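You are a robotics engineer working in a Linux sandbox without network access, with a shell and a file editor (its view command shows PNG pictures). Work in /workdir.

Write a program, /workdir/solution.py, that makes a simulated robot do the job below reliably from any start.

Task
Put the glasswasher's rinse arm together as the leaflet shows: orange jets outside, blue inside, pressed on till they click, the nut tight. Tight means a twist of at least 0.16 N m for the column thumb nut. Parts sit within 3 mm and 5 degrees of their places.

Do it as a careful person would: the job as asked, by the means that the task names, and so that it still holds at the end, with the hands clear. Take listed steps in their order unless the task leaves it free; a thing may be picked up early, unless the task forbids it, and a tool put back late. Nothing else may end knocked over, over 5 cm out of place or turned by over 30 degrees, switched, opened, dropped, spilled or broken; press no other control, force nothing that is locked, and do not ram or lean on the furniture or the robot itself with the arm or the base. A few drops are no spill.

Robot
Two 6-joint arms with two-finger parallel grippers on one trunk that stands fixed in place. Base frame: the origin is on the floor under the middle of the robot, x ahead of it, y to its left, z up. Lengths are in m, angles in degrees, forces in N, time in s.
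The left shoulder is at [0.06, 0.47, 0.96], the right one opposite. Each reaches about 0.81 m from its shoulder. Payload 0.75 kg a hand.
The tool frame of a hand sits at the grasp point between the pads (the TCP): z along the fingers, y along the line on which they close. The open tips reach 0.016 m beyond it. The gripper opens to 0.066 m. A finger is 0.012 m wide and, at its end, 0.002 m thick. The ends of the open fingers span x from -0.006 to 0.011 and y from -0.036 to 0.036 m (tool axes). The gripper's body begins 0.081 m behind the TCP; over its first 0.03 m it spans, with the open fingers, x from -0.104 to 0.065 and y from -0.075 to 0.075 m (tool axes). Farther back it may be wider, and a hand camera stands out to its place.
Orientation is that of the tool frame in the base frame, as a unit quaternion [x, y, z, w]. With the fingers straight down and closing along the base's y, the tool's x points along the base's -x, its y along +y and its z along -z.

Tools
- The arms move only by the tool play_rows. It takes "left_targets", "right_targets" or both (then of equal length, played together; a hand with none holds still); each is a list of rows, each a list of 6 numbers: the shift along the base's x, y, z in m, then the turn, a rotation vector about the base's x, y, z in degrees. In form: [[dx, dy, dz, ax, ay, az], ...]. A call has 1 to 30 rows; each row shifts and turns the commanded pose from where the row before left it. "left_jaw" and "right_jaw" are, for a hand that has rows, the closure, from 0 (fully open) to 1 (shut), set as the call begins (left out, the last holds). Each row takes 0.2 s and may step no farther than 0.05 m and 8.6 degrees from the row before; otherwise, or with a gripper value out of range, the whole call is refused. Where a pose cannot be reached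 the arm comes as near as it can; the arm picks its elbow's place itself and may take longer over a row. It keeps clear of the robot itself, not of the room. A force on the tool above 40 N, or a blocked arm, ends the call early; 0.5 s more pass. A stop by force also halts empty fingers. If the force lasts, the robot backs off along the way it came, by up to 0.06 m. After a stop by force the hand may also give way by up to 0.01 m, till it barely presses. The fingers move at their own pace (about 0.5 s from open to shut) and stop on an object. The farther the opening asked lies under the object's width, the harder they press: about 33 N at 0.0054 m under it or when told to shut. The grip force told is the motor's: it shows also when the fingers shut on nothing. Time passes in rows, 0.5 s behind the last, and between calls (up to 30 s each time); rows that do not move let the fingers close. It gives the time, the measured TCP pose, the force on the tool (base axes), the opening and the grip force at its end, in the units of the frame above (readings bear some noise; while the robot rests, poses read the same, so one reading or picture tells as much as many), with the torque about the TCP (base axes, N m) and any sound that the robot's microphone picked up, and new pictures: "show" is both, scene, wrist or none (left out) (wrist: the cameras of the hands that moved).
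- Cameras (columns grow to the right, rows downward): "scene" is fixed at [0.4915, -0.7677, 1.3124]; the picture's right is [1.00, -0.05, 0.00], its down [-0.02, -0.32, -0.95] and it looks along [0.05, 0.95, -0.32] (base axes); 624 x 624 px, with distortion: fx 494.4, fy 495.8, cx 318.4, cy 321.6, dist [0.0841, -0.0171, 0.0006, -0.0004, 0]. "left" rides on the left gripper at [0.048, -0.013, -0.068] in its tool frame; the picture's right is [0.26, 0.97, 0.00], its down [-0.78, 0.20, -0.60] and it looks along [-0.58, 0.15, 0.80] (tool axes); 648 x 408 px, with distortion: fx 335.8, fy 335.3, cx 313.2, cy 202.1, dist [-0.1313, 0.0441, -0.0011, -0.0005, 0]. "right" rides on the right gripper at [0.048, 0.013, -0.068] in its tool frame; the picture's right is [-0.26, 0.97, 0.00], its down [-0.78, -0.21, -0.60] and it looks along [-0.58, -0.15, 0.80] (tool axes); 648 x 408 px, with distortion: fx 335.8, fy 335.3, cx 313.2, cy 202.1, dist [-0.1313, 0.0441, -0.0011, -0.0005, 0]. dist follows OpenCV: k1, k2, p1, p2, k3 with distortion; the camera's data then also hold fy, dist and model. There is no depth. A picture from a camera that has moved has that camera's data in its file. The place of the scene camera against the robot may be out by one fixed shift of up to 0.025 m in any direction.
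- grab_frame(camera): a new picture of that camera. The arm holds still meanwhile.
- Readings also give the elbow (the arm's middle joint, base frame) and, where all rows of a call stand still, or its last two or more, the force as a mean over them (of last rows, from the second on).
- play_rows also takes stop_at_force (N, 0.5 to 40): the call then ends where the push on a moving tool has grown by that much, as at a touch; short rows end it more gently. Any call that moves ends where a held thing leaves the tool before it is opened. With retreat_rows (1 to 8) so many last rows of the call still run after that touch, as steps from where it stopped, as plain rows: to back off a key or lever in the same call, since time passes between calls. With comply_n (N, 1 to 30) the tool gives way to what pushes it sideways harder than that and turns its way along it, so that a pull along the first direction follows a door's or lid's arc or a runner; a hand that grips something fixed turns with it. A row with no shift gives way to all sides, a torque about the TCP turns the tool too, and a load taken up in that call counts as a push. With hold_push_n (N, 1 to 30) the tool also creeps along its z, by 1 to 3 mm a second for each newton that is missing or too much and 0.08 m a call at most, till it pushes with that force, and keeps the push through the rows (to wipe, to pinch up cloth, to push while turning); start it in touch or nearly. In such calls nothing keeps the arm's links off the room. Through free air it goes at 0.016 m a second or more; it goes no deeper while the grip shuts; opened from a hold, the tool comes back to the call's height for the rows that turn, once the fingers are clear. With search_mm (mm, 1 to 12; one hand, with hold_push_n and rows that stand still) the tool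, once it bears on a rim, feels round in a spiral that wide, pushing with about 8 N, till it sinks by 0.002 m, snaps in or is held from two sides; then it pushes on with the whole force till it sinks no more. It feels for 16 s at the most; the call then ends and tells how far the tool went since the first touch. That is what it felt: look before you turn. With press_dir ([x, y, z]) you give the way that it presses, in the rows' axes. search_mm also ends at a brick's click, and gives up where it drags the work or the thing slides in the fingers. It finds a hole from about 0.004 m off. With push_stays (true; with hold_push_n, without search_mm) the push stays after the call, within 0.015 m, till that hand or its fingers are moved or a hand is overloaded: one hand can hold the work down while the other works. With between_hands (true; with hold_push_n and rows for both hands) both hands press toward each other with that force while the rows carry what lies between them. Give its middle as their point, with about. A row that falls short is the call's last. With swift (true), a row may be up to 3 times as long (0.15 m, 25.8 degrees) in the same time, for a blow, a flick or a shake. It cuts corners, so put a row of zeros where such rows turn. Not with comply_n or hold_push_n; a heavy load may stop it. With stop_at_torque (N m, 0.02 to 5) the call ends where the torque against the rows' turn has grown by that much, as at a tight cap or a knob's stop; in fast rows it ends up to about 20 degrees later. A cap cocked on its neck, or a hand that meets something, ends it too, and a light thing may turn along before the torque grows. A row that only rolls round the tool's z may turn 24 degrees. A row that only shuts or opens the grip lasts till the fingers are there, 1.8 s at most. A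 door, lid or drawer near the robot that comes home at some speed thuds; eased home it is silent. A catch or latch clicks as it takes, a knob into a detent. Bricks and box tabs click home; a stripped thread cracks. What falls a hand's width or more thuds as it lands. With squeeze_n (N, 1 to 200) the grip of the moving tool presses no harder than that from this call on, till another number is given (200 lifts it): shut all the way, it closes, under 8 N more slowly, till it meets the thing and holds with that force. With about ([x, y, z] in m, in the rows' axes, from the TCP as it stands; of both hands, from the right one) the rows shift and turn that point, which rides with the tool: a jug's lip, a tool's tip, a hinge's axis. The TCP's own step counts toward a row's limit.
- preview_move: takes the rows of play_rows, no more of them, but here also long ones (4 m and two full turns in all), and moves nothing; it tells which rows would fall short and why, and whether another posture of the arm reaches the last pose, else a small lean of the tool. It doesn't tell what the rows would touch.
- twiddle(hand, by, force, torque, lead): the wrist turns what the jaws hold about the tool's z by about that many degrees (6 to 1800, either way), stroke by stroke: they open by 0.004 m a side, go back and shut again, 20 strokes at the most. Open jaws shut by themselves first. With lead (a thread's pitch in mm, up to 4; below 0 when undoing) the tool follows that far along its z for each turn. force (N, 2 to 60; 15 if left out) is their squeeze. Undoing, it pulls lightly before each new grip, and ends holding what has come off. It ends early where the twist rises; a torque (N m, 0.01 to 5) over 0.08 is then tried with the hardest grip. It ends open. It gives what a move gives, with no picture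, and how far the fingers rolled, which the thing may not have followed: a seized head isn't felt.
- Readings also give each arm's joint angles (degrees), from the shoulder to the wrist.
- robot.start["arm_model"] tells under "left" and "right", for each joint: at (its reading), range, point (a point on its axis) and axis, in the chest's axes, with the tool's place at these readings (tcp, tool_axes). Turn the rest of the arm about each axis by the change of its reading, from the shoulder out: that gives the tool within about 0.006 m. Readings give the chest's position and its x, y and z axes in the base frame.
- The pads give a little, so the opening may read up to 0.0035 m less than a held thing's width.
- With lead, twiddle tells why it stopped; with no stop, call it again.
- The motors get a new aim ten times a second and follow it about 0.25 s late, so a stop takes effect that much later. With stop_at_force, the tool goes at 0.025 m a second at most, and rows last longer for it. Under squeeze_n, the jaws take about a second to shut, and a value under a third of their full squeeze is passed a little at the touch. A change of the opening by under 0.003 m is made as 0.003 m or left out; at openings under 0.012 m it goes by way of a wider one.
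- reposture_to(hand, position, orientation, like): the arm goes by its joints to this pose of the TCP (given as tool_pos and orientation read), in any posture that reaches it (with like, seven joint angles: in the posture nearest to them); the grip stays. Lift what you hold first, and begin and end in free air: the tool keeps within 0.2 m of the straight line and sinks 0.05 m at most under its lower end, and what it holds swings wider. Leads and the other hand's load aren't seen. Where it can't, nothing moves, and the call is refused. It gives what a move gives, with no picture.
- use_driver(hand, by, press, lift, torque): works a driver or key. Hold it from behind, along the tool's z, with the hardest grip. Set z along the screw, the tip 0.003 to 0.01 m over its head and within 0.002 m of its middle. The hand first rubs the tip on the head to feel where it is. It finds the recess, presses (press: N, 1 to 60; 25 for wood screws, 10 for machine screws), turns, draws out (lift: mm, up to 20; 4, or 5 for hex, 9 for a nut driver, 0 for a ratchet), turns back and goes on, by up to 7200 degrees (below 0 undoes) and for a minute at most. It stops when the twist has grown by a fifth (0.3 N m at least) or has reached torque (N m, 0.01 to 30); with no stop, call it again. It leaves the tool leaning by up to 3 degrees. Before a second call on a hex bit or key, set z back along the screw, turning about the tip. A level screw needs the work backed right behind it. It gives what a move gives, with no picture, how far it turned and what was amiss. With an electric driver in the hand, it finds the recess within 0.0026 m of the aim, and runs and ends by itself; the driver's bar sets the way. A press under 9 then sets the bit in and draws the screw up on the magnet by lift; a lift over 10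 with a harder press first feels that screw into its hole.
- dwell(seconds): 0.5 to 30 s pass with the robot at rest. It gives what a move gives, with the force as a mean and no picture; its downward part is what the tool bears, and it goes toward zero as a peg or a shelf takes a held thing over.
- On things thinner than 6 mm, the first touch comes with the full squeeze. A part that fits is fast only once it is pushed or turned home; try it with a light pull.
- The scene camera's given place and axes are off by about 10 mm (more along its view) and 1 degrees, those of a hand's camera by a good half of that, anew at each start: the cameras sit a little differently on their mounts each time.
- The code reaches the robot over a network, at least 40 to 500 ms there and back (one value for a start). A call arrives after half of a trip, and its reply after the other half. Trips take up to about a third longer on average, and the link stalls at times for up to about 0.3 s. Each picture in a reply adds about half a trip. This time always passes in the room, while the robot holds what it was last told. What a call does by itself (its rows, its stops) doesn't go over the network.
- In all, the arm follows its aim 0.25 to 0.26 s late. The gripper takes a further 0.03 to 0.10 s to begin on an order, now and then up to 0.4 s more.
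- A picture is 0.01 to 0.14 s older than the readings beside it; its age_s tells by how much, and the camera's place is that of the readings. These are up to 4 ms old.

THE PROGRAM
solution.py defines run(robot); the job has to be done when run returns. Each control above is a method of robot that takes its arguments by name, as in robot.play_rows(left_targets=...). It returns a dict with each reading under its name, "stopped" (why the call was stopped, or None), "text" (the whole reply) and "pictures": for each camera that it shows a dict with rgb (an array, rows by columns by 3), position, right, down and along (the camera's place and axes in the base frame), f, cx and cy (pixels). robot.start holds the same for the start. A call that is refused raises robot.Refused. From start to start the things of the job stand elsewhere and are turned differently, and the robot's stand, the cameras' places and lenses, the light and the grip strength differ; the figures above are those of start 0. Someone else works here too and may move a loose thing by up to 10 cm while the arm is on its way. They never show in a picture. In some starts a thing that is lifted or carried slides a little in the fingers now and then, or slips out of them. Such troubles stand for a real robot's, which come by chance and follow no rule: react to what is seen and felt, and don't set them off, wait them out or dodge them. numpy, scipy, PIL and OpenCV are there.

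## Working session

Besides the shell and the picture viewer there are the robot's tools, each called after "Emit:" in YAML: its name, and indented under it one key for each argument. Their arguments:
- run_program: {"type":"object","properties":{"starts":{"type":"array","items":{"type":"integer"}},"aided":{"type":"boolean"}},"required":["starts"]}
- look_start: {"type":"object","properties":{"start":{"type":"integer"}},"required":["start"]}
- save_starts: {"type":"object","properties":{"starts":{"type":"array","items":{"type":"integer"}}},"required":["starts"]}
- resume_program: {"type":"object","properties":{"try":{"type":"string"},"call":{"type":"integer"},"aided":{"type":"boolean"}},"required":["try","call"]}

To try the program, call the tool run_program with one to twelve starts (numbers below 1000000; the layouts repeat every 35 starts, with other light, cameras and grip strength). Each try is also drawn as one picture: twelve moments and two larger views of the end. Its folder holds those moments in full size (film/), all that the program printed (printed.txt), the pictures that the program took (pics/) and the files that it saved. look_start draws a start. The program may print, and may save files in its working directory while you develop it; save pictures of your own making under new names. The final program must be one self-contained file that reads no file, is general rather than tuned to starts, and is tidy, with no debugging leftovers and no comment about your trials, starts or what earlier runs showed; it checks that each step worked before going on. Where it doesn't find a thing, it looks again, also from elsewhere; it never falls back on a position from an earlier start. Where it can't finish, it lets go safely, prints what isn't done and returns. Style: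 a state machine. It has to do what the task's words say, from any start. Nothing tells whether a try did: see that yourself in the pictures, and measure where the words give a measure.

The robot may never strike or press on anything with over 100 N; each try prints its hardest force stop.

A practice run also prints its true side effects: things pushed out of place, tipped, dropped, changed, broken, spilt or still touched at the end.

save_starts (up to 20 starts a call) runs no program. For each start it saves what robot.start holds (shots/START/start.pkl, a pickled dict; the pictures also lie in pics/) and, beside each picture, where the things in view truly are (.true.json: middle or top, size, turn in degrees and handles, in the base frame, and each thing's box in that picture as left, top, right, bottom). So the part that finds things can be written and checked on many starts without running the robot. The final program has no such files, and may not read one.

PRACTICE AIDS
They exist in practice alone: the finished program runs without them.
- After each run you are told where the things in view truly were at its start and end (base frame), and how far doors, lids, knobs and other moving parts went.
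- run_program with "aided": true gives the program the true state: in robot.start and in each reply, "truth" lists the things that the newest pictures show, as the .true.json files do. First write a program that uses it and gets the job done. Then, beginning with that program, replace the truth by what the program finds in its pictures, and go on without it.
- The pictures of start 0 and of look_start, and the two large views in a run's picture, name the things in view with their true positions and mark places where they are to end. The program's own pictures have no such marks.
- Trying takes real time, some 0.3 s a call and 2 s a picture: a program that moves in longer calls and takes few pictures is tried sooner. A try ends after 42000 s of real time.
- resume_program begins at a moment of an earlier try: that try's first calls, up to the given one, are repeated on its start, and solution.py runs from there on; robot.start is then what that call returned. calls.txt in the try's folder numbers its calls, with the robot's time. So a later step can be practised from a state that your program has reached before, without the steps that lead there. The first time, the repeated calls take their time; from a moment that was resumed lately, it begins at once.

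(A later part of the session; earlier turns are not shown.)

```bash
cd /workdir && cat src/70_planning* src/75_scene*
```

```text
# ------------------------------------------------------------------ keeping clear of things

def finger_points(corners):
    """Points on both fingers while they are shut, and the way that each moves as they open."""
    return np.vstack(both_fingers(corners, 0)), np.repeat([-0.5, 0.5], len(corners))


def along_finger(fractions):
    sections = np.vstack([FINGER_TIP + t * (FINGER_KNUCKLE - FINGER_TIP) for t in fractions])
    return np.vstack([sections, (sections[::2] + sections[1::2]) / 2])


def body_points():
    face = [(x, y) for x in np.linspace(-104, 65, 8) for y in np.linspace(-75, 75, 7)]
    points = [(x, y, -81) for x, y in face] + [(x, y, -111) for x, y in face if x in (-104, 65) or abs(y) == 75]
    points += itertools.product((32, 64), (-29, 0, 29), (-56,))
    points += [(55 * math.cos(a), 55 * math.sin(a), z) for a in np.arange(8) * math.pi / 4 for z in (-160, -220)]
    return np.array(points) * MM, np.zeros(len(points))


HAND_POINTS = (body_points(), finger_points(along_finger((0, 0.1, 0.2))),
               finger_points(np.vstack([along_finger(np.linspace(0.33, 1, 6)), FINGER_ROOT])))
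# The room kept beside and below the hand's body, its fingertips and the rest of its fingers.
TIGHT = np.array([(8, 5), (2, -3), (3, 0)]) * MM
ROOMY = np.array([(16, 12), (4, -2), (6, 3)]) * MM
TRANSIT = np.array([(22, 15), (14, 12), (14, 12)]) * MM


class Obstacles:
    """A map of how high things stand."""

    def __init__(self, heights):
        self.heights = heights
        self.widened = {}

    def under(self, points, aside=0.0):
        """The greatest height within some distance of each point."""
        cells = round(aside / CELL)
        if cells not in self.widened:
            kernel = cv2.getStructuringElement(cv2.MORPH_ELLIPSE, (2 * cells + 1,) * 2)
            self.widened[cells] = cv2.dilate(self.heights, kernel)
        return self.widened[cells][cells_of(points)]

    def clear(self, tools, openings, margins, load=None):
        """For each tool pose, whether the hand and its load (points in tool axes) keep these margins."""
        groups = list(zip(HAND_POINTS, margins))
        if load is not None:
            groups.append(((load, np.zeros(len(load))), margins[1]))
        openings = np.broadcast_to(openings, len(tools))
        clear = np.ones(len(tools), bool)
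        for (points, spread), (aside, below) in groups:
            local = np.c_[points, np.ones(len(points)), spread].astype(np.float32)
            for batch in np.array_split(np.flatnonzero(clear), clear.sum() // 2000 + 1):
                axes = np.dstack([tools[batch, :3], tools[batch, :3, 1] * openings[batch, None]]).astype(np.float32)
                world = local @ axes.transpose(0, 2, 1)
                clear[batch] = (world[..., 2] > self.under(world, aside) + below).all(1)
        return clear


def find_route(hand, goal, obstacles, opening, load=None):
    """Corners in joint space of a free way to the goal, rising first and coming down last; None if there is none."""
    def clear(a, b, margins):
        way = np.linspace(a, b, 2 + int(np.abs(b - a).max() / (1.5 * DEG)))
        return obstacles.clear(np.array([hand.pose_at(q) for q in way]), opening, margins, load).all()

    rises = np.radians([0, 3, 6, 10, 15, 22])
    starts, ends = ([a for a in rises if clear(lifted(q, a), lifted(q, a), TRANSIT)] for q in (hand.q, goal))
    for up, down in sorted(itertools.product(starts, ends), key=lambda pair: sum(pair) + max(pair)):
        if clear(lifted(hand.q, up), lifted(goal, down), TRANSIT):
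            return [lifted(hand.q, up)] * int(up > 0) + [lifted(goal, down)] + [goal] * int(down > 0)
    return None


# ------------------------------------------------------------------ ways to hold the parts

TURNS = np.radians(np.arange(0, 360, 15))
FLIP = frame(rot_x(math.pi))


def hold_of(pitch, past, x=3.4, height=0.0, twist=0.0):
    """A part's pose in the tool frame. The fingers lean against its axis by pitch and reach past its middle (mm)."""
    axes = attitude(twist * DEG, pitch * DEG)
    return inverse(frame(axes, UP * height * MM - axes @ [x * MM, 0, FINGER_TIP[0, 2] - past * MM]))


def pitch_of(hold):
    """How far the fingers lean against the axis of the part that they hold."""
    return np.arctan2(-hold[..., 0, 2], -hold[..., 2, 2])


class Grips:
    """The ways to hold one shape: its poses in the tool frame, its width in each, and the turns that leave it alike."""

    def __init__(self, holds, widths, turns, pitches, flips=False):
        self.holds = np.array(holds)
        self.widths = np.broadcast_to(np.array(widths) * MM, len(holds))
        self.alike = np.array([frame(rot_z(a)) @ flip for a in turns for flip in [np.eye(4), FLIP][:1 + flips]])
        self.pitches, self.flips = np.radians(pitches), flips

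    def tools(self, poses, holds):
        """The tool's pose for each pose of the part, each hold and each turn."""
        return poses[:, None, None] @ self.alike @ np.linalg.inv(holds)[:, None]

    def mountable(self, holds, spare=0.0):
        pitch = pitch_of(holds)
        return (pitch > self.pitches[0] - spare) & (pitch < self.pitches[1] + spare) & (np.abs(holds[..., 1, 2]) < 0.3)


def washer_grips(width):
    holds = [hold_of(p, np.interp(abs(p), [0, 30, 45, 60, 90], [3.2, 1.7, 1.7, 3, 5])) for p in np.arange(-82.5, 91, 7.5)]
    return Grips(holds, width, TURNS, (-31, 38), flips=True)


ALL_PITCHES = np.arange(-172.5, 181, 7.5)
END_TO_END = [frame(rot_x(a * DEG), [3.4 * MM, 0, 11 * MM]) for a in (-90, 90)]
GRIPS = {
    COLUMN: Grips([hold_of(p, 8, height=28) for p in np.arange(-7.5, 31, 7.5)], 49.6, TURNS, (-8, 31)),
    RING: washer_grips(34),
    COLLAR: washer_grips(25.8),
    ARM: Grips([hold_of(p, 7.7, height=16, twist=t) for p in np.arange(-22.5, 38, 7.5) for t in (-20, 0, 20)],
               42, (0, math.pi), (-23, 38)),
    JET: Grips([hold_of(p, 5.2) for p in ALL_PITCHES] + END_TO_END, [16] * len(ALL_PITCHES) + [20, 20], TURNS, (-53, 23)),
    NUT: Grips([hold_of(p, 5) if p else hold_of(0, 5.7, x=0.4) for p in ALL_PITCHES], 29.6, TURNS, (-1, 1))}


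# ------------------------------------------------------------------ choosing a hand and a grasp

COMFORT = np.radians([10, 10, 20, 20, 6, 12])
WIDE_SPARE, NARROW_SPARE = 16 * MM, 9 * MM
RESTAGE = 25.0
Choice = collections.namedtuple('Choice', 'cost hand tool opening hold width seat')


def posture_costs(q):
    """Grows as joints come near the ends of their ranges; infinite where out of reach."""
    near = np.clip(1 - np.minimum(q - JOINT_MIN, JOINT_MAX - q) / COMFORT, 0, 1)
    return np.nan_to_num(8 * (near ** 2).sum(-1), nan=np.inf)


def travel_costs(hand, q):
    return np.nan_to_num(np.abs(q - hand.q).max(-1) / (80 * DEG), nan=np.inf)


def hover_over(tools):
    """Where a hand waits above a grasp, with the place in view between its fingers."""
    return shifted(tools, 25 * MM * UP - 28 * MM * tools[..., :3, 2])


def grasp_costs(hand, obstacles, tools, widths, others, slack=0.0):
    """What each tool pose costs a hand, and how far it may open there.

    The function others gives further poses that it must be able to take on its way there.
    """
    shape = tools.shape[:-2]
    tools, widths = tools.reshape(-1, 4, 4), np.broadcast_to(widths, shape).ravel()
    costs, openings = np.full(len(tools), np.inf), widths + NARROW_SPARE
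    live = np.flatnonzero((np.abs(tools[:, 2, 1]) < 0.3) & (tools[:, 2, 2] < -0.49))
    costs[live] = posture_costs(hand.joints_for(tools[live]))
    live = live[np.isfinite(costs[live])]
    for further in others(tools[live]):
        costs[live] = np.maximum(costs[live], posture_costs(hand.joints_for(further)))
    live = live[np.isfinite(costs[live])]
    live = live[obstacles.clear(tools[live], openings[live], TIGHT + slack)]
    live = live[np.all([obstacles.clear(way, openings[live], TIGHT) for way in others(tools[live])], 0)]
    roomy = obstacles.clear(tools[live], widths[live] + WIDE_SPARE, ROOMY + slack)
    openings[live[roomy]] = widths[live[roomy]] + WIDE_SPARE
    total = np.full(len(tools), np.inf)
    total[live] = costs[live] + 6 * ~roomy + 6 * (1 + tools[live, 2, 2]) + 25 * np.abs(tools[live, 2, 1])
    return total.reshape(shape), openings.reshape(shape)


class Seat:
    """Where a part belongs: its pose there, how far it slides down to it, and what it slides onto."""
    GAP = 20 * MM
    SLACK = np.array([(0, 7), (0, -3), (0, -3)]) * MM

    def __init__(self, pose, slide, spigot=None, cost=0.0):
        self.pose, self.slide, self.spigot, self.cost = pose, slide, spigot, cost

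    def lookout(self, hand, tools, shape):
        """The tool's pose above the seat and to one side, so that the part doesn't hide what it goes onto."""
        pitch = np.arcsin(-tools[..., 2, 0])
        ahead = np.interp(pitch / DEG, [-52, -30, 0, 15, 38], [35, 22, 24, 14, -3])[..., None] * MM
        aside = 42 * MM * (shape is ARM) * -np.sign(hand.mount[1, 3])
        return shifted(tools, UP * (self.slide + self.GAP) - ahead * unit(tools[..., :3, 0] * [1, 1, 0])
                       + aside * tools[..., :3, 1])


def stage_poses(shape, board, obstacles):
    """Poses in which a part could be laid down on free spots of the board or just in front of it, and their costs."""
    xs, ys = np.linspace(-0.26, 0.26, 14), np.r_[-BOARD_SIZE[1] / 2 - 0.031, np.linspace(-0.102, 0.08, 5)]
    spots = carry(board.pose, [(x, y, 0) for x in xs for y in ys])
    off_board = board.beyond(spots) > 0
    spots[:, 2] = np.where(off_board, TABLE, BOARD)
    free = obstacles.under(spots, min(shape.radius, 0.02) + 0.012) < spots[:, 2] + 2 * MM
    ways = [(frame(), 0)]
    if shape in (JET, NUT):
        ways += [(frame(lying(math.pi / 2, a)), 20 * (shape is NUT)) for a in TURNS[::1 if shape is JET else 3]]
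    if shape is ARM:
        ways = [(frame(rot_z(a)), 10) for a in TURNS[:12]]
    poses = np.array([shifted(way, spots[free][k] - UP * carry(way, shape.skin)[:, 2].min())
                      for way, _ in ways for k in range(free.sum())]).reshape(-1, 4, 4)
    costs = np.concatenate([cost + 4.0 * off_board[free] for _, cost in ways])
    skin = shape.skin[::len(shape.skin) // 60 + 1]
    world = skin @ poses[:, :3, :3].transpose(0, 2, 1) + poses[:, None, :3, 3]
    fits = (world[..., 2] > obstacles.under(world, 0.01) - 2 * MM).all(1)
    return poses[fits], costs[fits]


class Planner:
    """Finds the cheapest way to bring a part to one of its seats: at once, or by laying it down and taking it anew."""

    def __init__(self, hands, board, obstacles, shape, seats):
        self.hands, self.board, self.obstacles, self.shape, self.seats = hands, board, obstacles, shape, seats
        self.grips = GRIPS[shape]

    def at_rest(self, hand, poses, holds, widths):
        tools = self.grips.tools(poses, holds)
        costs, openings = grasp_costs(hand, self.obstacles, tools, widths[:, None], lambda t: [hover_over(t)])
        return tools, costs + 6 * np.abs(holds[:, 1, 2:3]), openings

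    def at_seat(self, hand, seat, holds, widths):
        def way_there(tools):
            return [shifted(tools, UP * (seat.slide + 8 * MM)), seat.lookout(hand, tools, self.shape)]

        tools = self.grips.tools(seat.pose[None], holds)[0]
        costs, openings = grasp_costs(hand, self.obstacles, tools, widths[:, None], way_there, seat.SLACK)
        costs += seat.cost + 4 * np.clip(pitch_of(holds) / (45 * DEG) + 0.3, 0, None)[:, None] ** 2
        if self.shape is NUT:
            costs += np.nan_to_num(np.abs(hand.joints_for(tools)[..., 5] - STROKE[0]) / (10 * DEG))
        return tools, costs, openings

    def direct(self):
        """Per hand and hold, what it costs to go straight to the best seat."""
        grips = self.grips
        can = grips.mountable(grips.holds)
        costs = np.full((len(self.hands), len(can)), np.inf)
        for row, hand in zip(costs, self.hands):
            for seat in self.seats:
                row[can] = np.minimum(row[can], self.at_seat(hand, seat, grips.holds[can], grips.widths[can])[1].min(1))
        return costs

    def staged(self):
        """The stage poses, what the rest of the way costs from each, and the same per hand and hold."""
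        poses, extra = stage_poses(self.shape, self.board, self.obstacles)
        extra += 12 * np.linalg.norm(poses[:, :2, 3] - self.seats[0].pose[:2, 3], axis=1)
        grasps = np.full((len(self.hands), len(poses), len(self.grips.holds)), np.inf)
        for (h, hand), first in itertools.product(enumerate(self.hands), range(0, len(poses), 50)):
            batch = slice(first, first + 50)
            grasps[h, batch] = self.at_rest(hand, poses[batch], self.grips.holds, self.grips.widths)[1].min(2)
        onward = self.direct
        for _ in range(3):
            resting = RESTAGE + extra + (grasps + onward[:, None]).min((0, 2))
            onward = np.minimum(self.direct, (grasps + resting[:, None]).min(1, initial=np.inf))
        return poses, resting, onward

    def best_pick(self, pose, onward):
        choices = []
        for hand, rest in zip(self.hands, onward):
            tools, costs, openings = (a[0] for a in self.at_rest(hand, pose[None], self.grips.holds, self.grips.widths))
            costs = costs + rest[:, None] + travel_costs(hand, hand.joints_for(tools))
            best = np.unravel_index(costs.argmin(), costs.shape)
            choices.append(Choice(costs[best], hand, tools[best], openings[best], self.grips.holds[best[0]],
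                                  self.grips.widths[best[0]], None))
        return min(choices, key=lambda choice: choice.cost)

    def pick(self, pose, roughly=False):
        """The best grasp of the part where it lies. Roughly: taking it that laying it down would always help."""
        hoped = np.minimum(self.direct, self.direct.min() + RESTAGE + 8)
        choice = self.best_pick(pose, hoped)
        direct = self.best_pick(pose, self.direct)
        return choice if roughly or direct.cost <= choice.cost < np.inf else self.best_pick(pose, self.staged[2])

    def place(self, hand, hold, width, may_mount):
        """The best place to bring the part that a hand holds."""
        def best_of(tools, costs, openings, seat=None):
            costs = costs + travel_costs(hand, hand.joints_for(tools))
            best = np.unravel_index(costs.argmin(), costs.shape)
            return Choice(costs[best], hand, tools[best], openings[best], hold, width, seat)

        holds, widths = hold[None], np.array([width])
        choices = [best_of(*self.at_seat(hand, seat, holds, widths), seat) for seat in self.seats if may_mount]
        if not any(choice.cost < self.direct.min() + RESTAGE + 10 for choice in choices):
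            poses, resting, _ = self.staged
            if len(poses):
                tools, costs, openings = self.at_rest(hand, poses, holds, widths)
                choices.append(best_of(tools, costs + np.minimum(resting, 1000)[:, None, None], openings))
        return min(choices, key=lambda choice: choice.cost, default=None)


def cheapest(hands, obstacles, tools, width, others, slack=0.0):
    """The best of some tool poses, for whichever hand."""
    choices = []
    for hand in hands:
        costs, openings = grasp_costs(hand, obstacles, tools, width, others, slack)
        costs += travel_costs(hand, hand.joints_for(tools))
        best = costs.argmin()
        choices.append(Choice(costs[best], hand, tools[best], openings[best], frame(), width, None))
    return min(choices, key=lambda choice: choice.cost)


def plan_slide(hands, obstacles, pose, shift):
    """The grasp by which the column is best slid over the board."""
    grips = GRIPS[COLUMN]
    return cheapest(hands, obstacles, grips.tools(pose[None], grips.holds).reshape(-1, 4, 4), grips.widths[0],
                    lambda t: [hover_over(t), shifted(t, shift), shifted(t, shift + 0.06 * UP)])


def plan_touch(hands, obstacles, place, point):
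    """The pose in which a point of the tool best presses on a place from above."""
    axes = [attitude(yaw, pitch) for yaw in TURNS for pitch in np.radians([-30, -15, 0, 15, 30])]
    tools = np.array([frame(a, place - a @ point) for a in axes])
    return cheapest(hands, obstacles, tools, 0.02, lambda t: [hover_over(t)], Seat.SLACK)


def look_pose(hands, obstacles, point, distance, earlier=(), near=None):
    """A hand and its joint readings for a steep, free view of a point, from elsewhere than some earlier eyes."""
    axes = np.array([attitude(yaw, pitch) for yaw in TURNS for pitch in np.radians([-30, -15, 0, 15, 30, 45])])
    options = []
    for hand in hands:
        ray = unit(hand.mount[:3, 2] + UP * np.interp(distance, [0.15, 0.25], [0.9, 0.2]))
        eyes = point - distance * axes @ ray
        tools = np.array([frame(a, eye - a @ hand.mount[:3, 3]) for a, eye in zip(axes, eyes)])
        q = hand.joints_for(tools)
        sight = point + np.linspace(0.15, 1, 30)[:, None] * (eyes - point)[:, None]
        costs = posture_costs(q) + 15 * (1 + (axes @ ray)[:, 2]) + travel_costs(hand, q)
        costs += 20 * (sight[..., 2] < obstacles.under(sight, 0.012)).any(1)
        costs += np.where(obstacles.clear(tools, FULL_OPENING, TRANSIT), 0, np.inf)
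        costs += sum(25 * np.exp(-(np.linalg.norm(eyes - eye, axis=1) / 0.08) ** 2) for eye in earlier)
        if near is not None:
            costs += np.nan_to_num(np.abs(q - near).max(1)) / (40 * DEG)
        options.append((costs.min(), hand, q[costs.argmin()]))
    cost, hand, q = min(options, key=lambda option: option[0])
    return (hand, q) if np.isfinite(cost) else (None, None)


# ------------------------------------------------------------------ the job's parts and their seats

STUD_TOP = COLUMN.high
# How high each part's own origin sits on the column, or a jet's on the arm.
SEAT_HEIGHTS = {RING: 42 * MM, ARM: 47.8 * MM, COLLAR: 79 * MM, NUT: 99.3 * MM, JET: 28.2 * MM}
NUT_TRAVEL, THREAD_PITCH = 7.7 * MM, 1.25 * MM
STROKE = np.radians([-160, 160])


class Part:
    def __init__(self, name, shape, colours, spigots=()):
        self.name, self.shape, self.colours, self.spigots = name, shape, colours, spigots
        self.pose = None
        self.spigot = None
        self.mounted = self.clicked = self.done = False
        self.setbacks = self.moves = self.plans = self.turned = 0


class Scene:
    """What is known of the board, the parts (in the leaflet's order) and the things round them."""

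    def __init__(self, hands, board):
        self.hands, self.board = hands, board
        self.column, self.arm = Part('column', COLUMN, (PALE,)), Part('rinse arm', ARM, (PALE,))
        self.parts = [self.column, Part('white ring', RING, (PALE,)), self.arm,
                      *(Part('blue jet', JET, (BLUE,), SPIGOTS[1:3]) for _ in range(2)),
                      *(Part('orange jet', JET, (ORANGE,), SPIGOTS[::3]) for _ in range(2)),
                      Part('red collar', COLLAR, (RED,)), Part('thumb nut', NUT, (PALE,))]
        self.ground = np.full((len(XS), len(YS)), TABLE, np.float32)
        self.yaw = 0.0

    def lay_ground(self, clutter):
        self.ground = clutter
        stamp(self.ground, BOARD_SHAPE.chunks, self.board.pose)
        for peg in PEGS:
            stamp(self.ground, PEG.chunks, self.board.pose @ frame(None, peg))

    def things(self, *without):
        return [(part.shape, part.pose) for part in self.parts if part.pose is not None and part not in without]

    def obstacles(self, *without, more=()):
        heights = self.ground.copy()
        for shape, pose in [*self.things(*without), *more]:
            stamp(heights, shape.chunks, pose)
        return Obstacles(heights)

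    def stack(self):
        """The column and the parts that are mounted on it."""
        return [self.column] + [part for part in self.parts if part.mounted]

    def assembly(self):
        """The stack as one shape, with x along the rinse arm."""
        into = inverse(frame(rot_z(self.yaw), self.column.pose[:3, 3]))
        return Shape(*(Placed(piece, carry(into, part.pose[:3, 3])) for part in self.stack() for piece in part.shape.pieces))

    def seat_of(self, shape, spigot=None, yaw=None):
        """The pose of a part on its seat, with the rinse arm pointing as it does or along a given yaw."""
        offset = [spigot, 0, SEAT_HEIGHTS[ARM] + SEAT_HEIGHTS[JET]] if shape is JET else UP * SEAT_HEIGHTS[shape]
        return frame(rot_z(self.yaw if yaw is None else yaw), self.column.pose[:3, 3]) @ frame(None, offset)

    def mount(self, part, spigot=None):
        """Takes a part as being on its seat."""
        if part is self.arm:
            self.yaw = heading(part.pose[:3, 0])
        part.mounted, part.spigot = True, spigot
        self.restack()

    def restack(self):
        """Moves the mounted parts along with the column and the rinse arm."""
        for part in self.stack()[1:]:
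            run_down = min(NUT_TRAVEL, part.turned / (2 * math.pi) * THREAD_PITCH)
            part.pose = shifted(self.seat_of(part.shape, part.spigot), -UP * run_down)

    def seats(self, part, yaw=None):
        """Where a part may go now, or would with the rinse arm mounted along a given yaw."""
        if part.shape is JET:
            taken = [other.spigot for other in self.stack() if other is not part]
            return [Seat(self.seat_of(JET, x, yaw), ARM.high - SEAT_HEIGHTS[JET] - JET.low, x)
                    for x in part.spigots if x not in taken]
        return [Seat(self.seat_of(part.shape), STUD_TOP - SEAT_HEIGHTS[part.shape] - part.shape.low)]

    def planner(self, part, yaw=None, roughly=False):
        seats, obstacles = self.seats(part, yaw), self.obstacles(part)
        if part is self.arm:
            yaws = [(yaw, 0) for yaw in TURNS[:12]] if roughly else self.arm_yaws()
            seats = [Seat(self.seat_of(ARM, yaw=yaw), seats[0].slide, cost=cost) for yaw, cost in yaws]
        elif yaw is not None:
            obstacles = self.obstacles(part, self.arm, more=[(ARM, self.seat_of(ARM, yaw=yaw))])
        return Planner(self.hands, self.board, obstacles, part.shape, seats)

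    def arm_yaws(self):
        """The ways that the arm may point on the column, with what each adds to the cost of the remaining parts."""
        todo = [part for part in self.parts[3:] if part.pose is not None and not part.mounted]
        costs = []
        for yaw in TURNS[:12]:
            planners = [(part, self.planner(part, yaw)) for part in todo]
            cost = sum(min(planner.pick(part.pose, roughly=True).cost, 150) for part, planner in planners)
            for part, planner in planners:
                for seat in planner.seats if part.shape is JET else ():
                    single = Planner(self.hands, self.board, planner.obstacles, JET, [seat])
                    cost += min(single.direct[:, single.grips.mountable(single.grips.holds) &
                                              (pitch_of(single.grips.holds) < -36 * DEG)].min(), 150) / 2
            costs.append(cost)
        return [(yaw, cost - min(costs)) for yaw, cost in zip(TURNS, costs)]

    def best_stand(self):
        """Where the column should stand: on its whole foot, within reach from above, and near where it is."""
        on_board = self.board.beyond(self.column.pose[:3, 3]) < 0.055
        here = self.column.pose[:3, 3] * [1, 1, 0] + UP * (BOARD if on_board else TABLE)
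        shifts = np.array([(x, y, 0) for x in range(-90, 91, 5) for y in range(-90, 91, 5)]) * MM
        places, far = here + shifts, np.linalg.norm(shifts, axis=1)
        overhang = np.clip(self.board.beyond(places) + 0.056 if on_board else 0.066 - self.board.beyond(places), 0, None)
        elbows = np.fmax(*(hand.joints_for(shifted(np.tile(frame(attitude(0)), (len(places), 1, 1)), places + UP * 0.135))
                           [:, 2] for hand in self.hands))
        stretch = np.nan_to_num(np.clip(36 - elbows / DEG, 0, None), nan=100)
        others = self.obstacles(self.column)
        way = here + np.linspace(0.2, 1, 5)[:, None, None] * shifts
        in_the_way = np.sum([(others.under(way, r) > here[2] + 3 * MM).any(0) for r in (0.06, 0.066, 0.076)], 0)
        costs = 100 * far + 5 * (far > 0) + 600 * overhang + 1.5 * stretch + 10 * in_the_way
        return places[costs.argmin()]
```

```bash
cd /workdir && cat src/80_moving* src/85_seeing*
```

```text
# ------------------------------------------------------------------ moving a hand

PARKS = {side: frame(attitude(0), [0.3, shoulder[1], 1.157]) for side, shoulder in SHOULDERS.items()}


class Setback(Exception):
    """A step didn't work out; the job goes on from a safe place."""


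class Load:
    """A part in a hand: its pose in the tool frame as it was taken and as last seen, and the opening that holds it."""

    def __init__(self, part, hold, opening):
        self.part, self.taken, self.hold, self.opening = part, hold, hold, opening

    @property
    def points(self):
        skin = self.part.shape.skin
        return carry(self.hold, skin[::len(skin) // 150 + 1])


class Mover:
    """The moves that the job is made of. Each raises Setback if it is stopped or the load slips out."""

    def __init__(self, rig):
        self.rig = rig
        self.scene = None

    def outcome(self, hand, done, look):
        if hand.load and hand.opening < hand.load.opening - 4 * MM:
            raise Setback(f'the {hand.load.part.name} slipped out of the {hand.side} hand')
        if not done:
            raise Setback(f"the {hand.side} hand's move ended early ({self.rig.reply.get('stopped') or 'out of reach'})")
        return self.rig.view(hand) if look else None

    def follow(self, hand, path, look=False, opening=None, free=True):
        done = self.rig.follow({hand: path}, free, openings=None if opening is None else {hand: opening},
                               rest=2 * look, look=look)
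        return self.outcome(hand, done, look)

    def send(self, hand, commands, look=False, rest=1):
        return self.outcome(hand, self.rig.play({hand: commands}, rest=rest + look, look=look), look)

    def set_jaws(self, hand, opening, squeeze=200, look=False):
        done = self.rig.play({hand: []}, {hand: opening}, rest=3, look=look, squeeze_n=squeeze)
        return self.outcome(hand, done, look)

    def glide(self, hand, tool, speed=0.06, look=False, free=True):
        """Moves the tool straight to a pose."""
        path = hand.path_straight(tool, speed=speed)
        if path is None:
            raise Setback(f'a pose is out of reach of the {hand.side} hand')
        return self.follow(hand, path, look, free=free)

    def travel(self, hand, goal, look=False, opening=None):
        """Takes a hand to joint readings by a free way, with the other hand parked."""
        if np.isnan(goal).any():
            raise Setback(f'a pose is out of reach of the {hand.side} hand')
        for other in self.rig.hands.values():
            if other is not hand:
                self.park(other)
        return self.take_route(hand, goal, look, opening)

    def park(self, hand):
        if np.linalg.norm((hand.pose - PARKS[hand.side])[:3, 3]) > 0.03:
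            self.take_route(hand, hand.joints_for(PARKS[hand.side]))

    def take_route(self, hand, goal, look=False, opening=None):
        obstacles = self.scene.obstacles(hand.load and hand.load.part)
        corners = find_route(hand, goal, obstacles, max(hand.opening, opening or 0), hand.load and hand.load.points)
        if corners is None:
            raise Setback(f'the {hand.side} hand has no free way')
        path = []
        for start, corner in zip([hand.q] + corners, corners):
            path += path[-1:] + hand.path_by_joints(corner, start)
        return self.follow(hand, path, look, opening)

    def draw_off(self, hand):
        """Takes a hand straight up from wherever it has stopped, opening it a little if it is empty."""
        if not hand.load:
            self.rig.play({hand: []}, {hand: min(FULL_OPENING, hand.opening + 0.012)}, rest=2, squeeze_n=200)
        rise = max(0.015, 1.02 - hand.pose[2, 3]) + (0.02 if hand.load else 0)
        self.rig.follow({hand: hand.path_up(rise)}, free=False)
        self.rig.take_command(hand)

    def set_down(self, hand):
        """Lowers what a hand holds till it rests on something, and lets go of it there."""
        if hand.load:
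            try:
                self.lower(hand, hand.pose, np.arange(0, -0.3, -0.008), (0, 0, 0))
            finally:
                hand.load = None
                self.draw_off(hand)

    def settle(self, hand, tool, tolerance, point=(0, 0, 0), slack=2.5 * MM, tries=4):
        """Corrects the command till a point of the tool is where it would be at a pose, with some slack in height."""
        for _ in range(tries):
            error = carry(hand.pose, point) - carry(tool, point)
            goal = hand.joints_for(shifted(tool, UP * np.clip(error[2], -0.7 * slack, 0.7 * slack)))
            if np.isnan(goal).any() or (math.hypot(*error[:2]) < tolerance and abs(error[2]) < slack):
                break
            self.send(hand, [hand.command + 0.9 * (goal - hand.q)])

    def lower(self, hand, tool, heights, point, stirs=()):
        """Takes a point of the tool down through heights above its place at a pose, till it is held up.

        There it stirs round in circles of the given radii, to get past. Returns the height that it has come to.
        """
        def reached():
            return (carry(hand.pose, point) - carry(tool, point))[2]

        for height in heights:
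            self.glide(hand, shifted(tool, UP * height), 0.025, free=False)
            for radius in stirs:
                if reached() > height + 4 * MM:
                    self.stir(hand, shifted(tool, UP * max(reached() - 12 * MM, -6 * MM)), radius)
            if reached() > height + 4 * MM:
                break
        return reached()

    def stir(self, hand, tool, radius):
        offsets = [0 * UP] + [radius * level(a) for a in np.radians(np.arange(0, 361, 45))] + [0 * UP]
        path = hand.joints_for(np.array([shifted(tool, offset) for offset in offsets]))
        if not np.isnan(path).any():
            self.follow(hand, list(path), free=False)

    def pushing(self, hand, force, point=(0, 0, 0)):
        """What to add to the command for the soft arm to push with a force at a point of the tool."""
        return LAG_PER_TORQUE * (jacobian(hand.side, hand.q, point)[:3].T @ force)

    def relax(self, hand):
        """Takes the push off a hand that bears on something."""
        self.send(hand, [hand.q + hand.middle])

    def roll(self, hand, angle, look=False):
        """Turns the last joint alone, to an angle."""
        steps = max(1, math.ceil(abs(angle - hand.command[5]) / (22 * DEG)))
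        angles = np.linspace(hand.command[5], angle, steps + 1)[1:]
        return self.send(hand, [np.r_[hand.command[:5], a] for a in angles], look)


# ------------------------------------------------------------------ keeping track of the parts

SURVEY = [((0.38, 0.42, 1.07, 20, -5, -10), (0.30, 0.04, 1.07, -30, -15, 15)),
          ((0.46, 0.34, 1.07, 50, -20, -15), (0.42, -0.04, 1.07, 0, 10, 15)),
          ((0.46, 0.22, 1.07, 80, -5, -15), (0.42, -0.20, 1.10, -40, 0, 5)),
          ((0.52, 0.28, 1.10, -20, 10, 5), (0.46, -0.16, 1.07, 60, -5, -15)),
          ((0.38, 0.32, 1.10, -10, -15, -15), (0.34, -0.14, 1.07, 60, -10, 0)),
          ((0.46, 0.28, 1.10, -90, -20, 15), (0.36, -0.26, 1.07, 100, -20, -5)),
          ((0.38, 0.08, 1.07, -70, 10, 5), (0.52, -0.32, 1.07, 50, -10, -5)),
          ((0.38, 0.14, 1.07, -10, -15, -5), (0.36, -0.30, 1.07, 20, -10, 15))]
CLOSE, WIDE = 0.16, 0.25


def plain(shape, pose):
    """The pose without a round part's turn about its own axis, and with a washer's upper face up."""
    if shape is ARM:
        return pose
    axis = pose[:3, 2] * (-1 if GRIPS[shape].flips and pose[2, 2] < 0 else 1)
    return frame(lying(angle_between(axis, UP), heading(axis)), pose[:3, 3])


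def middle_of(part):
    return carry(part.pose, UP * (0.016 if part.shape in (ARM, COLUMN) else 0))


def colour_share(part, pose, views):
    """How much of a part's place in the pictures has its colour."""
    masks = [(part.shape.draw(np.zeros_like(view.hidden), pose, view) > 0) & (view.hidden == 0) for view in views]
    return sum(np.isin(v.colours[m], part.colours).sum() for v, m in zip(views, masks)) / (sum(map(np.sum, masks)) + 1)


def convincing(part, fit):
    return fit is not None and fit.score > SURE[part.shape] and colour_share(part, fit.pose, fit.views) > 0.2


def find_again(part, views, scene):
    """Brings a loose part's pose up to date, looking where it was and then wherever the views reach."""
    others, fit = scene.things(part), None
    if part.pose is not None:
        guess = slide(part.shape, part.pose, views, 12 * MM, others)[0]
        fit = rested_fit(part.shape, guess, views, scene.board, others)
        if part.shape in (JET, NUT) or not convincing(part, fit):
            rival = recognise(part.shape, guess[:3, 3], heading(guess[:3, 0]), views, scene.board, others)
            fit = rival if rival and rival.score > fit.score + 0.02 else fit
    if not convincing(part, fit):
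        fit = next(iter(search(part.shape, part.colours, views, scene.board, others)), None)
    if convincing(part, fit):
        part.pose = plain(part.shape, fit.pose)
    return convincing(part, fit)


def fit_from_near(part, view, scene):
    """The fit of a loose part just ahead of the fingers."""
    others = scene.things(part)
    leaning = abs(math.sin(2 * tilt_of(part.pose))) > 0.05
    free = freedom(3 * MM, 3 * DEG * leaning, 8 * DEG, 2.5 * MM)
    guesses = [slide(part.shape, shifted(part.pose, UP * z * MM), [view], 9 * MM, others) for z in (-3, 0, 3)]
    return Fit(part.shape, max(guesses, key=lambda guess: guess[1])[0], free, [view], others, (6, 4, 3, 3))


def fit_in_hand(load, view):
    """Brings the pose of a held part up to date; it may have slid or turned between the pads."""
    shape, axes = load.part.shape, view.tool[:3, :3]
    free = np.kron(np.eye(2), axes) * [1.5 * MM, 0.4 * MM, 1.5 * MM, 0.7 * DEG, 2.5 * DEG, 0.7 * DEG]
    taken = view.tool @ load.taken
    fit = Fit(shape, taken, free, [view], reaches=(6, 4, 3, 3))
    guesses = [slide(shape, nudged(taken, np.r_[0, 0, 0, axes[:, 1] * a * DEG]), [view], 9 * MM, plane=axes.T[::2])
               for a in (0, -10, 10, -20, 20, -35, 35)]
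    slid = Fit(shape, max(guesses, key=lambda guess: guess[1])[0], 2 * free, [view], reaches=(6, 4, 3, 3))
    if slid.score > fit.score + 0.1:
        fit, load.taken = slid, inverse(view.tool) @ slid.pose
    load.hold = inverse(view.tool) @ fit.pose
    load.part.pose = fit.pose
    return fit


def fit_assembly(view, scene, radius=35 * MM):
    """Brings the column's place and the yaw of the rinse arm, which spins on it, up to date."""
    shape, others = scene.assembly(), scene.things(*scene.stack())
    last = scene.board.rest(COLUMN, frame(rot_z(scene.yaw), scene.column.pose[:3, 3]))
    free = freedom(2 * MM, 0.4 * DEG, 2 * DEG * scene.arm.mounted, 1 * MM)

    def fit_round(pose, sweep, reach):
        turns = np.radians(np.arange(-sweep, sweep + 1, 3)) if scene.arm.mounted else [0]
        guesses = [slide(shape, pose @ frame(rot_z(turn)), [view], reach, others) for turn in turns]
        return Fit(shape, max(guesses, key=lambda guess: guess[1])[0], free, [view], others, (8, 6, 4, 3, 3))

    fit = fit_round(last, 6, 9 * MM)
    if fit.score < 0.55:
        for pose in (last, slide(COLUMN, last, [view], radius, others)[0]):
            fit = max(fit, fit_round(pose, 90, 5 * MM), key=lambda fit: fit.score * fit.count ** 0.3)
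    if fit.score < 0.42 or fit.count < 60:
        return False
    scene.column.pose = frame(None, carry(fit.pose, UP * 0.9 * STUD_TOP) - UP * 0.9 * STUD_TOP)
    scene.yaw = heading(fit.pose[:3, 0])
    scene.restack()
    return True


def black_hole(view, point, hidden):
    """The pixel of the small black hole that lies near a point; None if none is seen there."""
    uv, scale = view.project(point), view.focal[0] / np.linalg.norm(point - view.eye)
    size = 2 * round(8 * MM * scale) + 1
    if not view.inside(uv, 6):
        return None
    light = cv2.getRectSubPix(view.rgb.max(2), (size, size), tuple(uv), patchType=cv2.CV_32F)
    around = cv2.morphologyEx(light, cv2.MORPH_CLOSE, cv2.getStructuringElement(cv2.MORPH_ELLIPSE, (size // 3 | 1,) * 2))
    dark = 1 - (light + 10) / (around + 10)
    offsets = np.dstack(np.meshgrid(*[np.arange(size) - size // 2] * 2))
    near = np.linalg.norm(offsets, axis=2) < 3.5 * MM * scale
    blob = cv2.GaussianBlur(dark, (0, 0), 0.7 * MM * scale) * near
    peak = offsets.reshape(-1, 2)[blob.argmax()]
    within = np.linalg.norm(offsets - peak, axis=2) < 2.2 * MM * scale
    if blob.max() < 0.2 or sample(hidden, uv + offsets[within]).any():
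        return None
    weights = np.clip(dark[within] - 0.4 * blob.max(), 0, 0.4 * blob.max())
    return uv + weights @ offsets[within] / weights.sum()


def sight_spigot(view, scene, spigot):
    """Where a jet belongs, by the black holes of the spigots and mounted jets; None if this spigot's isn't seen."""
    arm, taken = scene.arm.pose, [part.spigot for part in scene.stack()]
    hidden = covered(view, [(shape, pose) for shape, pose in scene.things(*scene.stack()) if pose[2, 3] > arm[2, 3]], 0)
    holes = {x: np.array([x, 0, SEAT_HEIGHTS[JET] + JET.high if x in taken else ARM.high]) for x in SPIGOTS}
    seen = {x: black_hole(view, carry(arm, hole), hidden) for x, hole in holes.items()}
    seen = {x: uv for x, uv in seen.items() if uv is not None}
    if spigot not in seen:
        return None
    free = freedom(1 * MM, 0.3 * DEG, 0.7 * DEG, 1 * MM)

    def misfits(steps):
        pose = nudged(arm, free @ steps)
        return np.r_[np.ravel([view.project(carry(pose, holes[x])) - uv for x, uv in seen.items()]) / 0.5, steps]

    pose = nudged(arm, free @ least_squares(misfits, np.zeros(free.shape[1]), loss='soft_l1').x)
    return view.on_plane([seen[spigot]], carry(pose, holes[spigot])[2])[0] + UP * (SEAT_HEIGHTS[JET] - ARM.high)


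def seen_in_place(part, view, scene):
    """Whether a view shows a mounted part where it belongs."""
    others = scene.things(part)
    guess = slide(part.shape, part.pose, [view], 3 * MM, others)[0]
    fit = Fit(part.shape, guess, freedom(1.5 * MM, 2 * DEG, rise=2 * MM), [view], others, (5, 3, 3))
    return fit.score > 0.45 and colour_share(part, fit.pose, [view]) > 0.2
```

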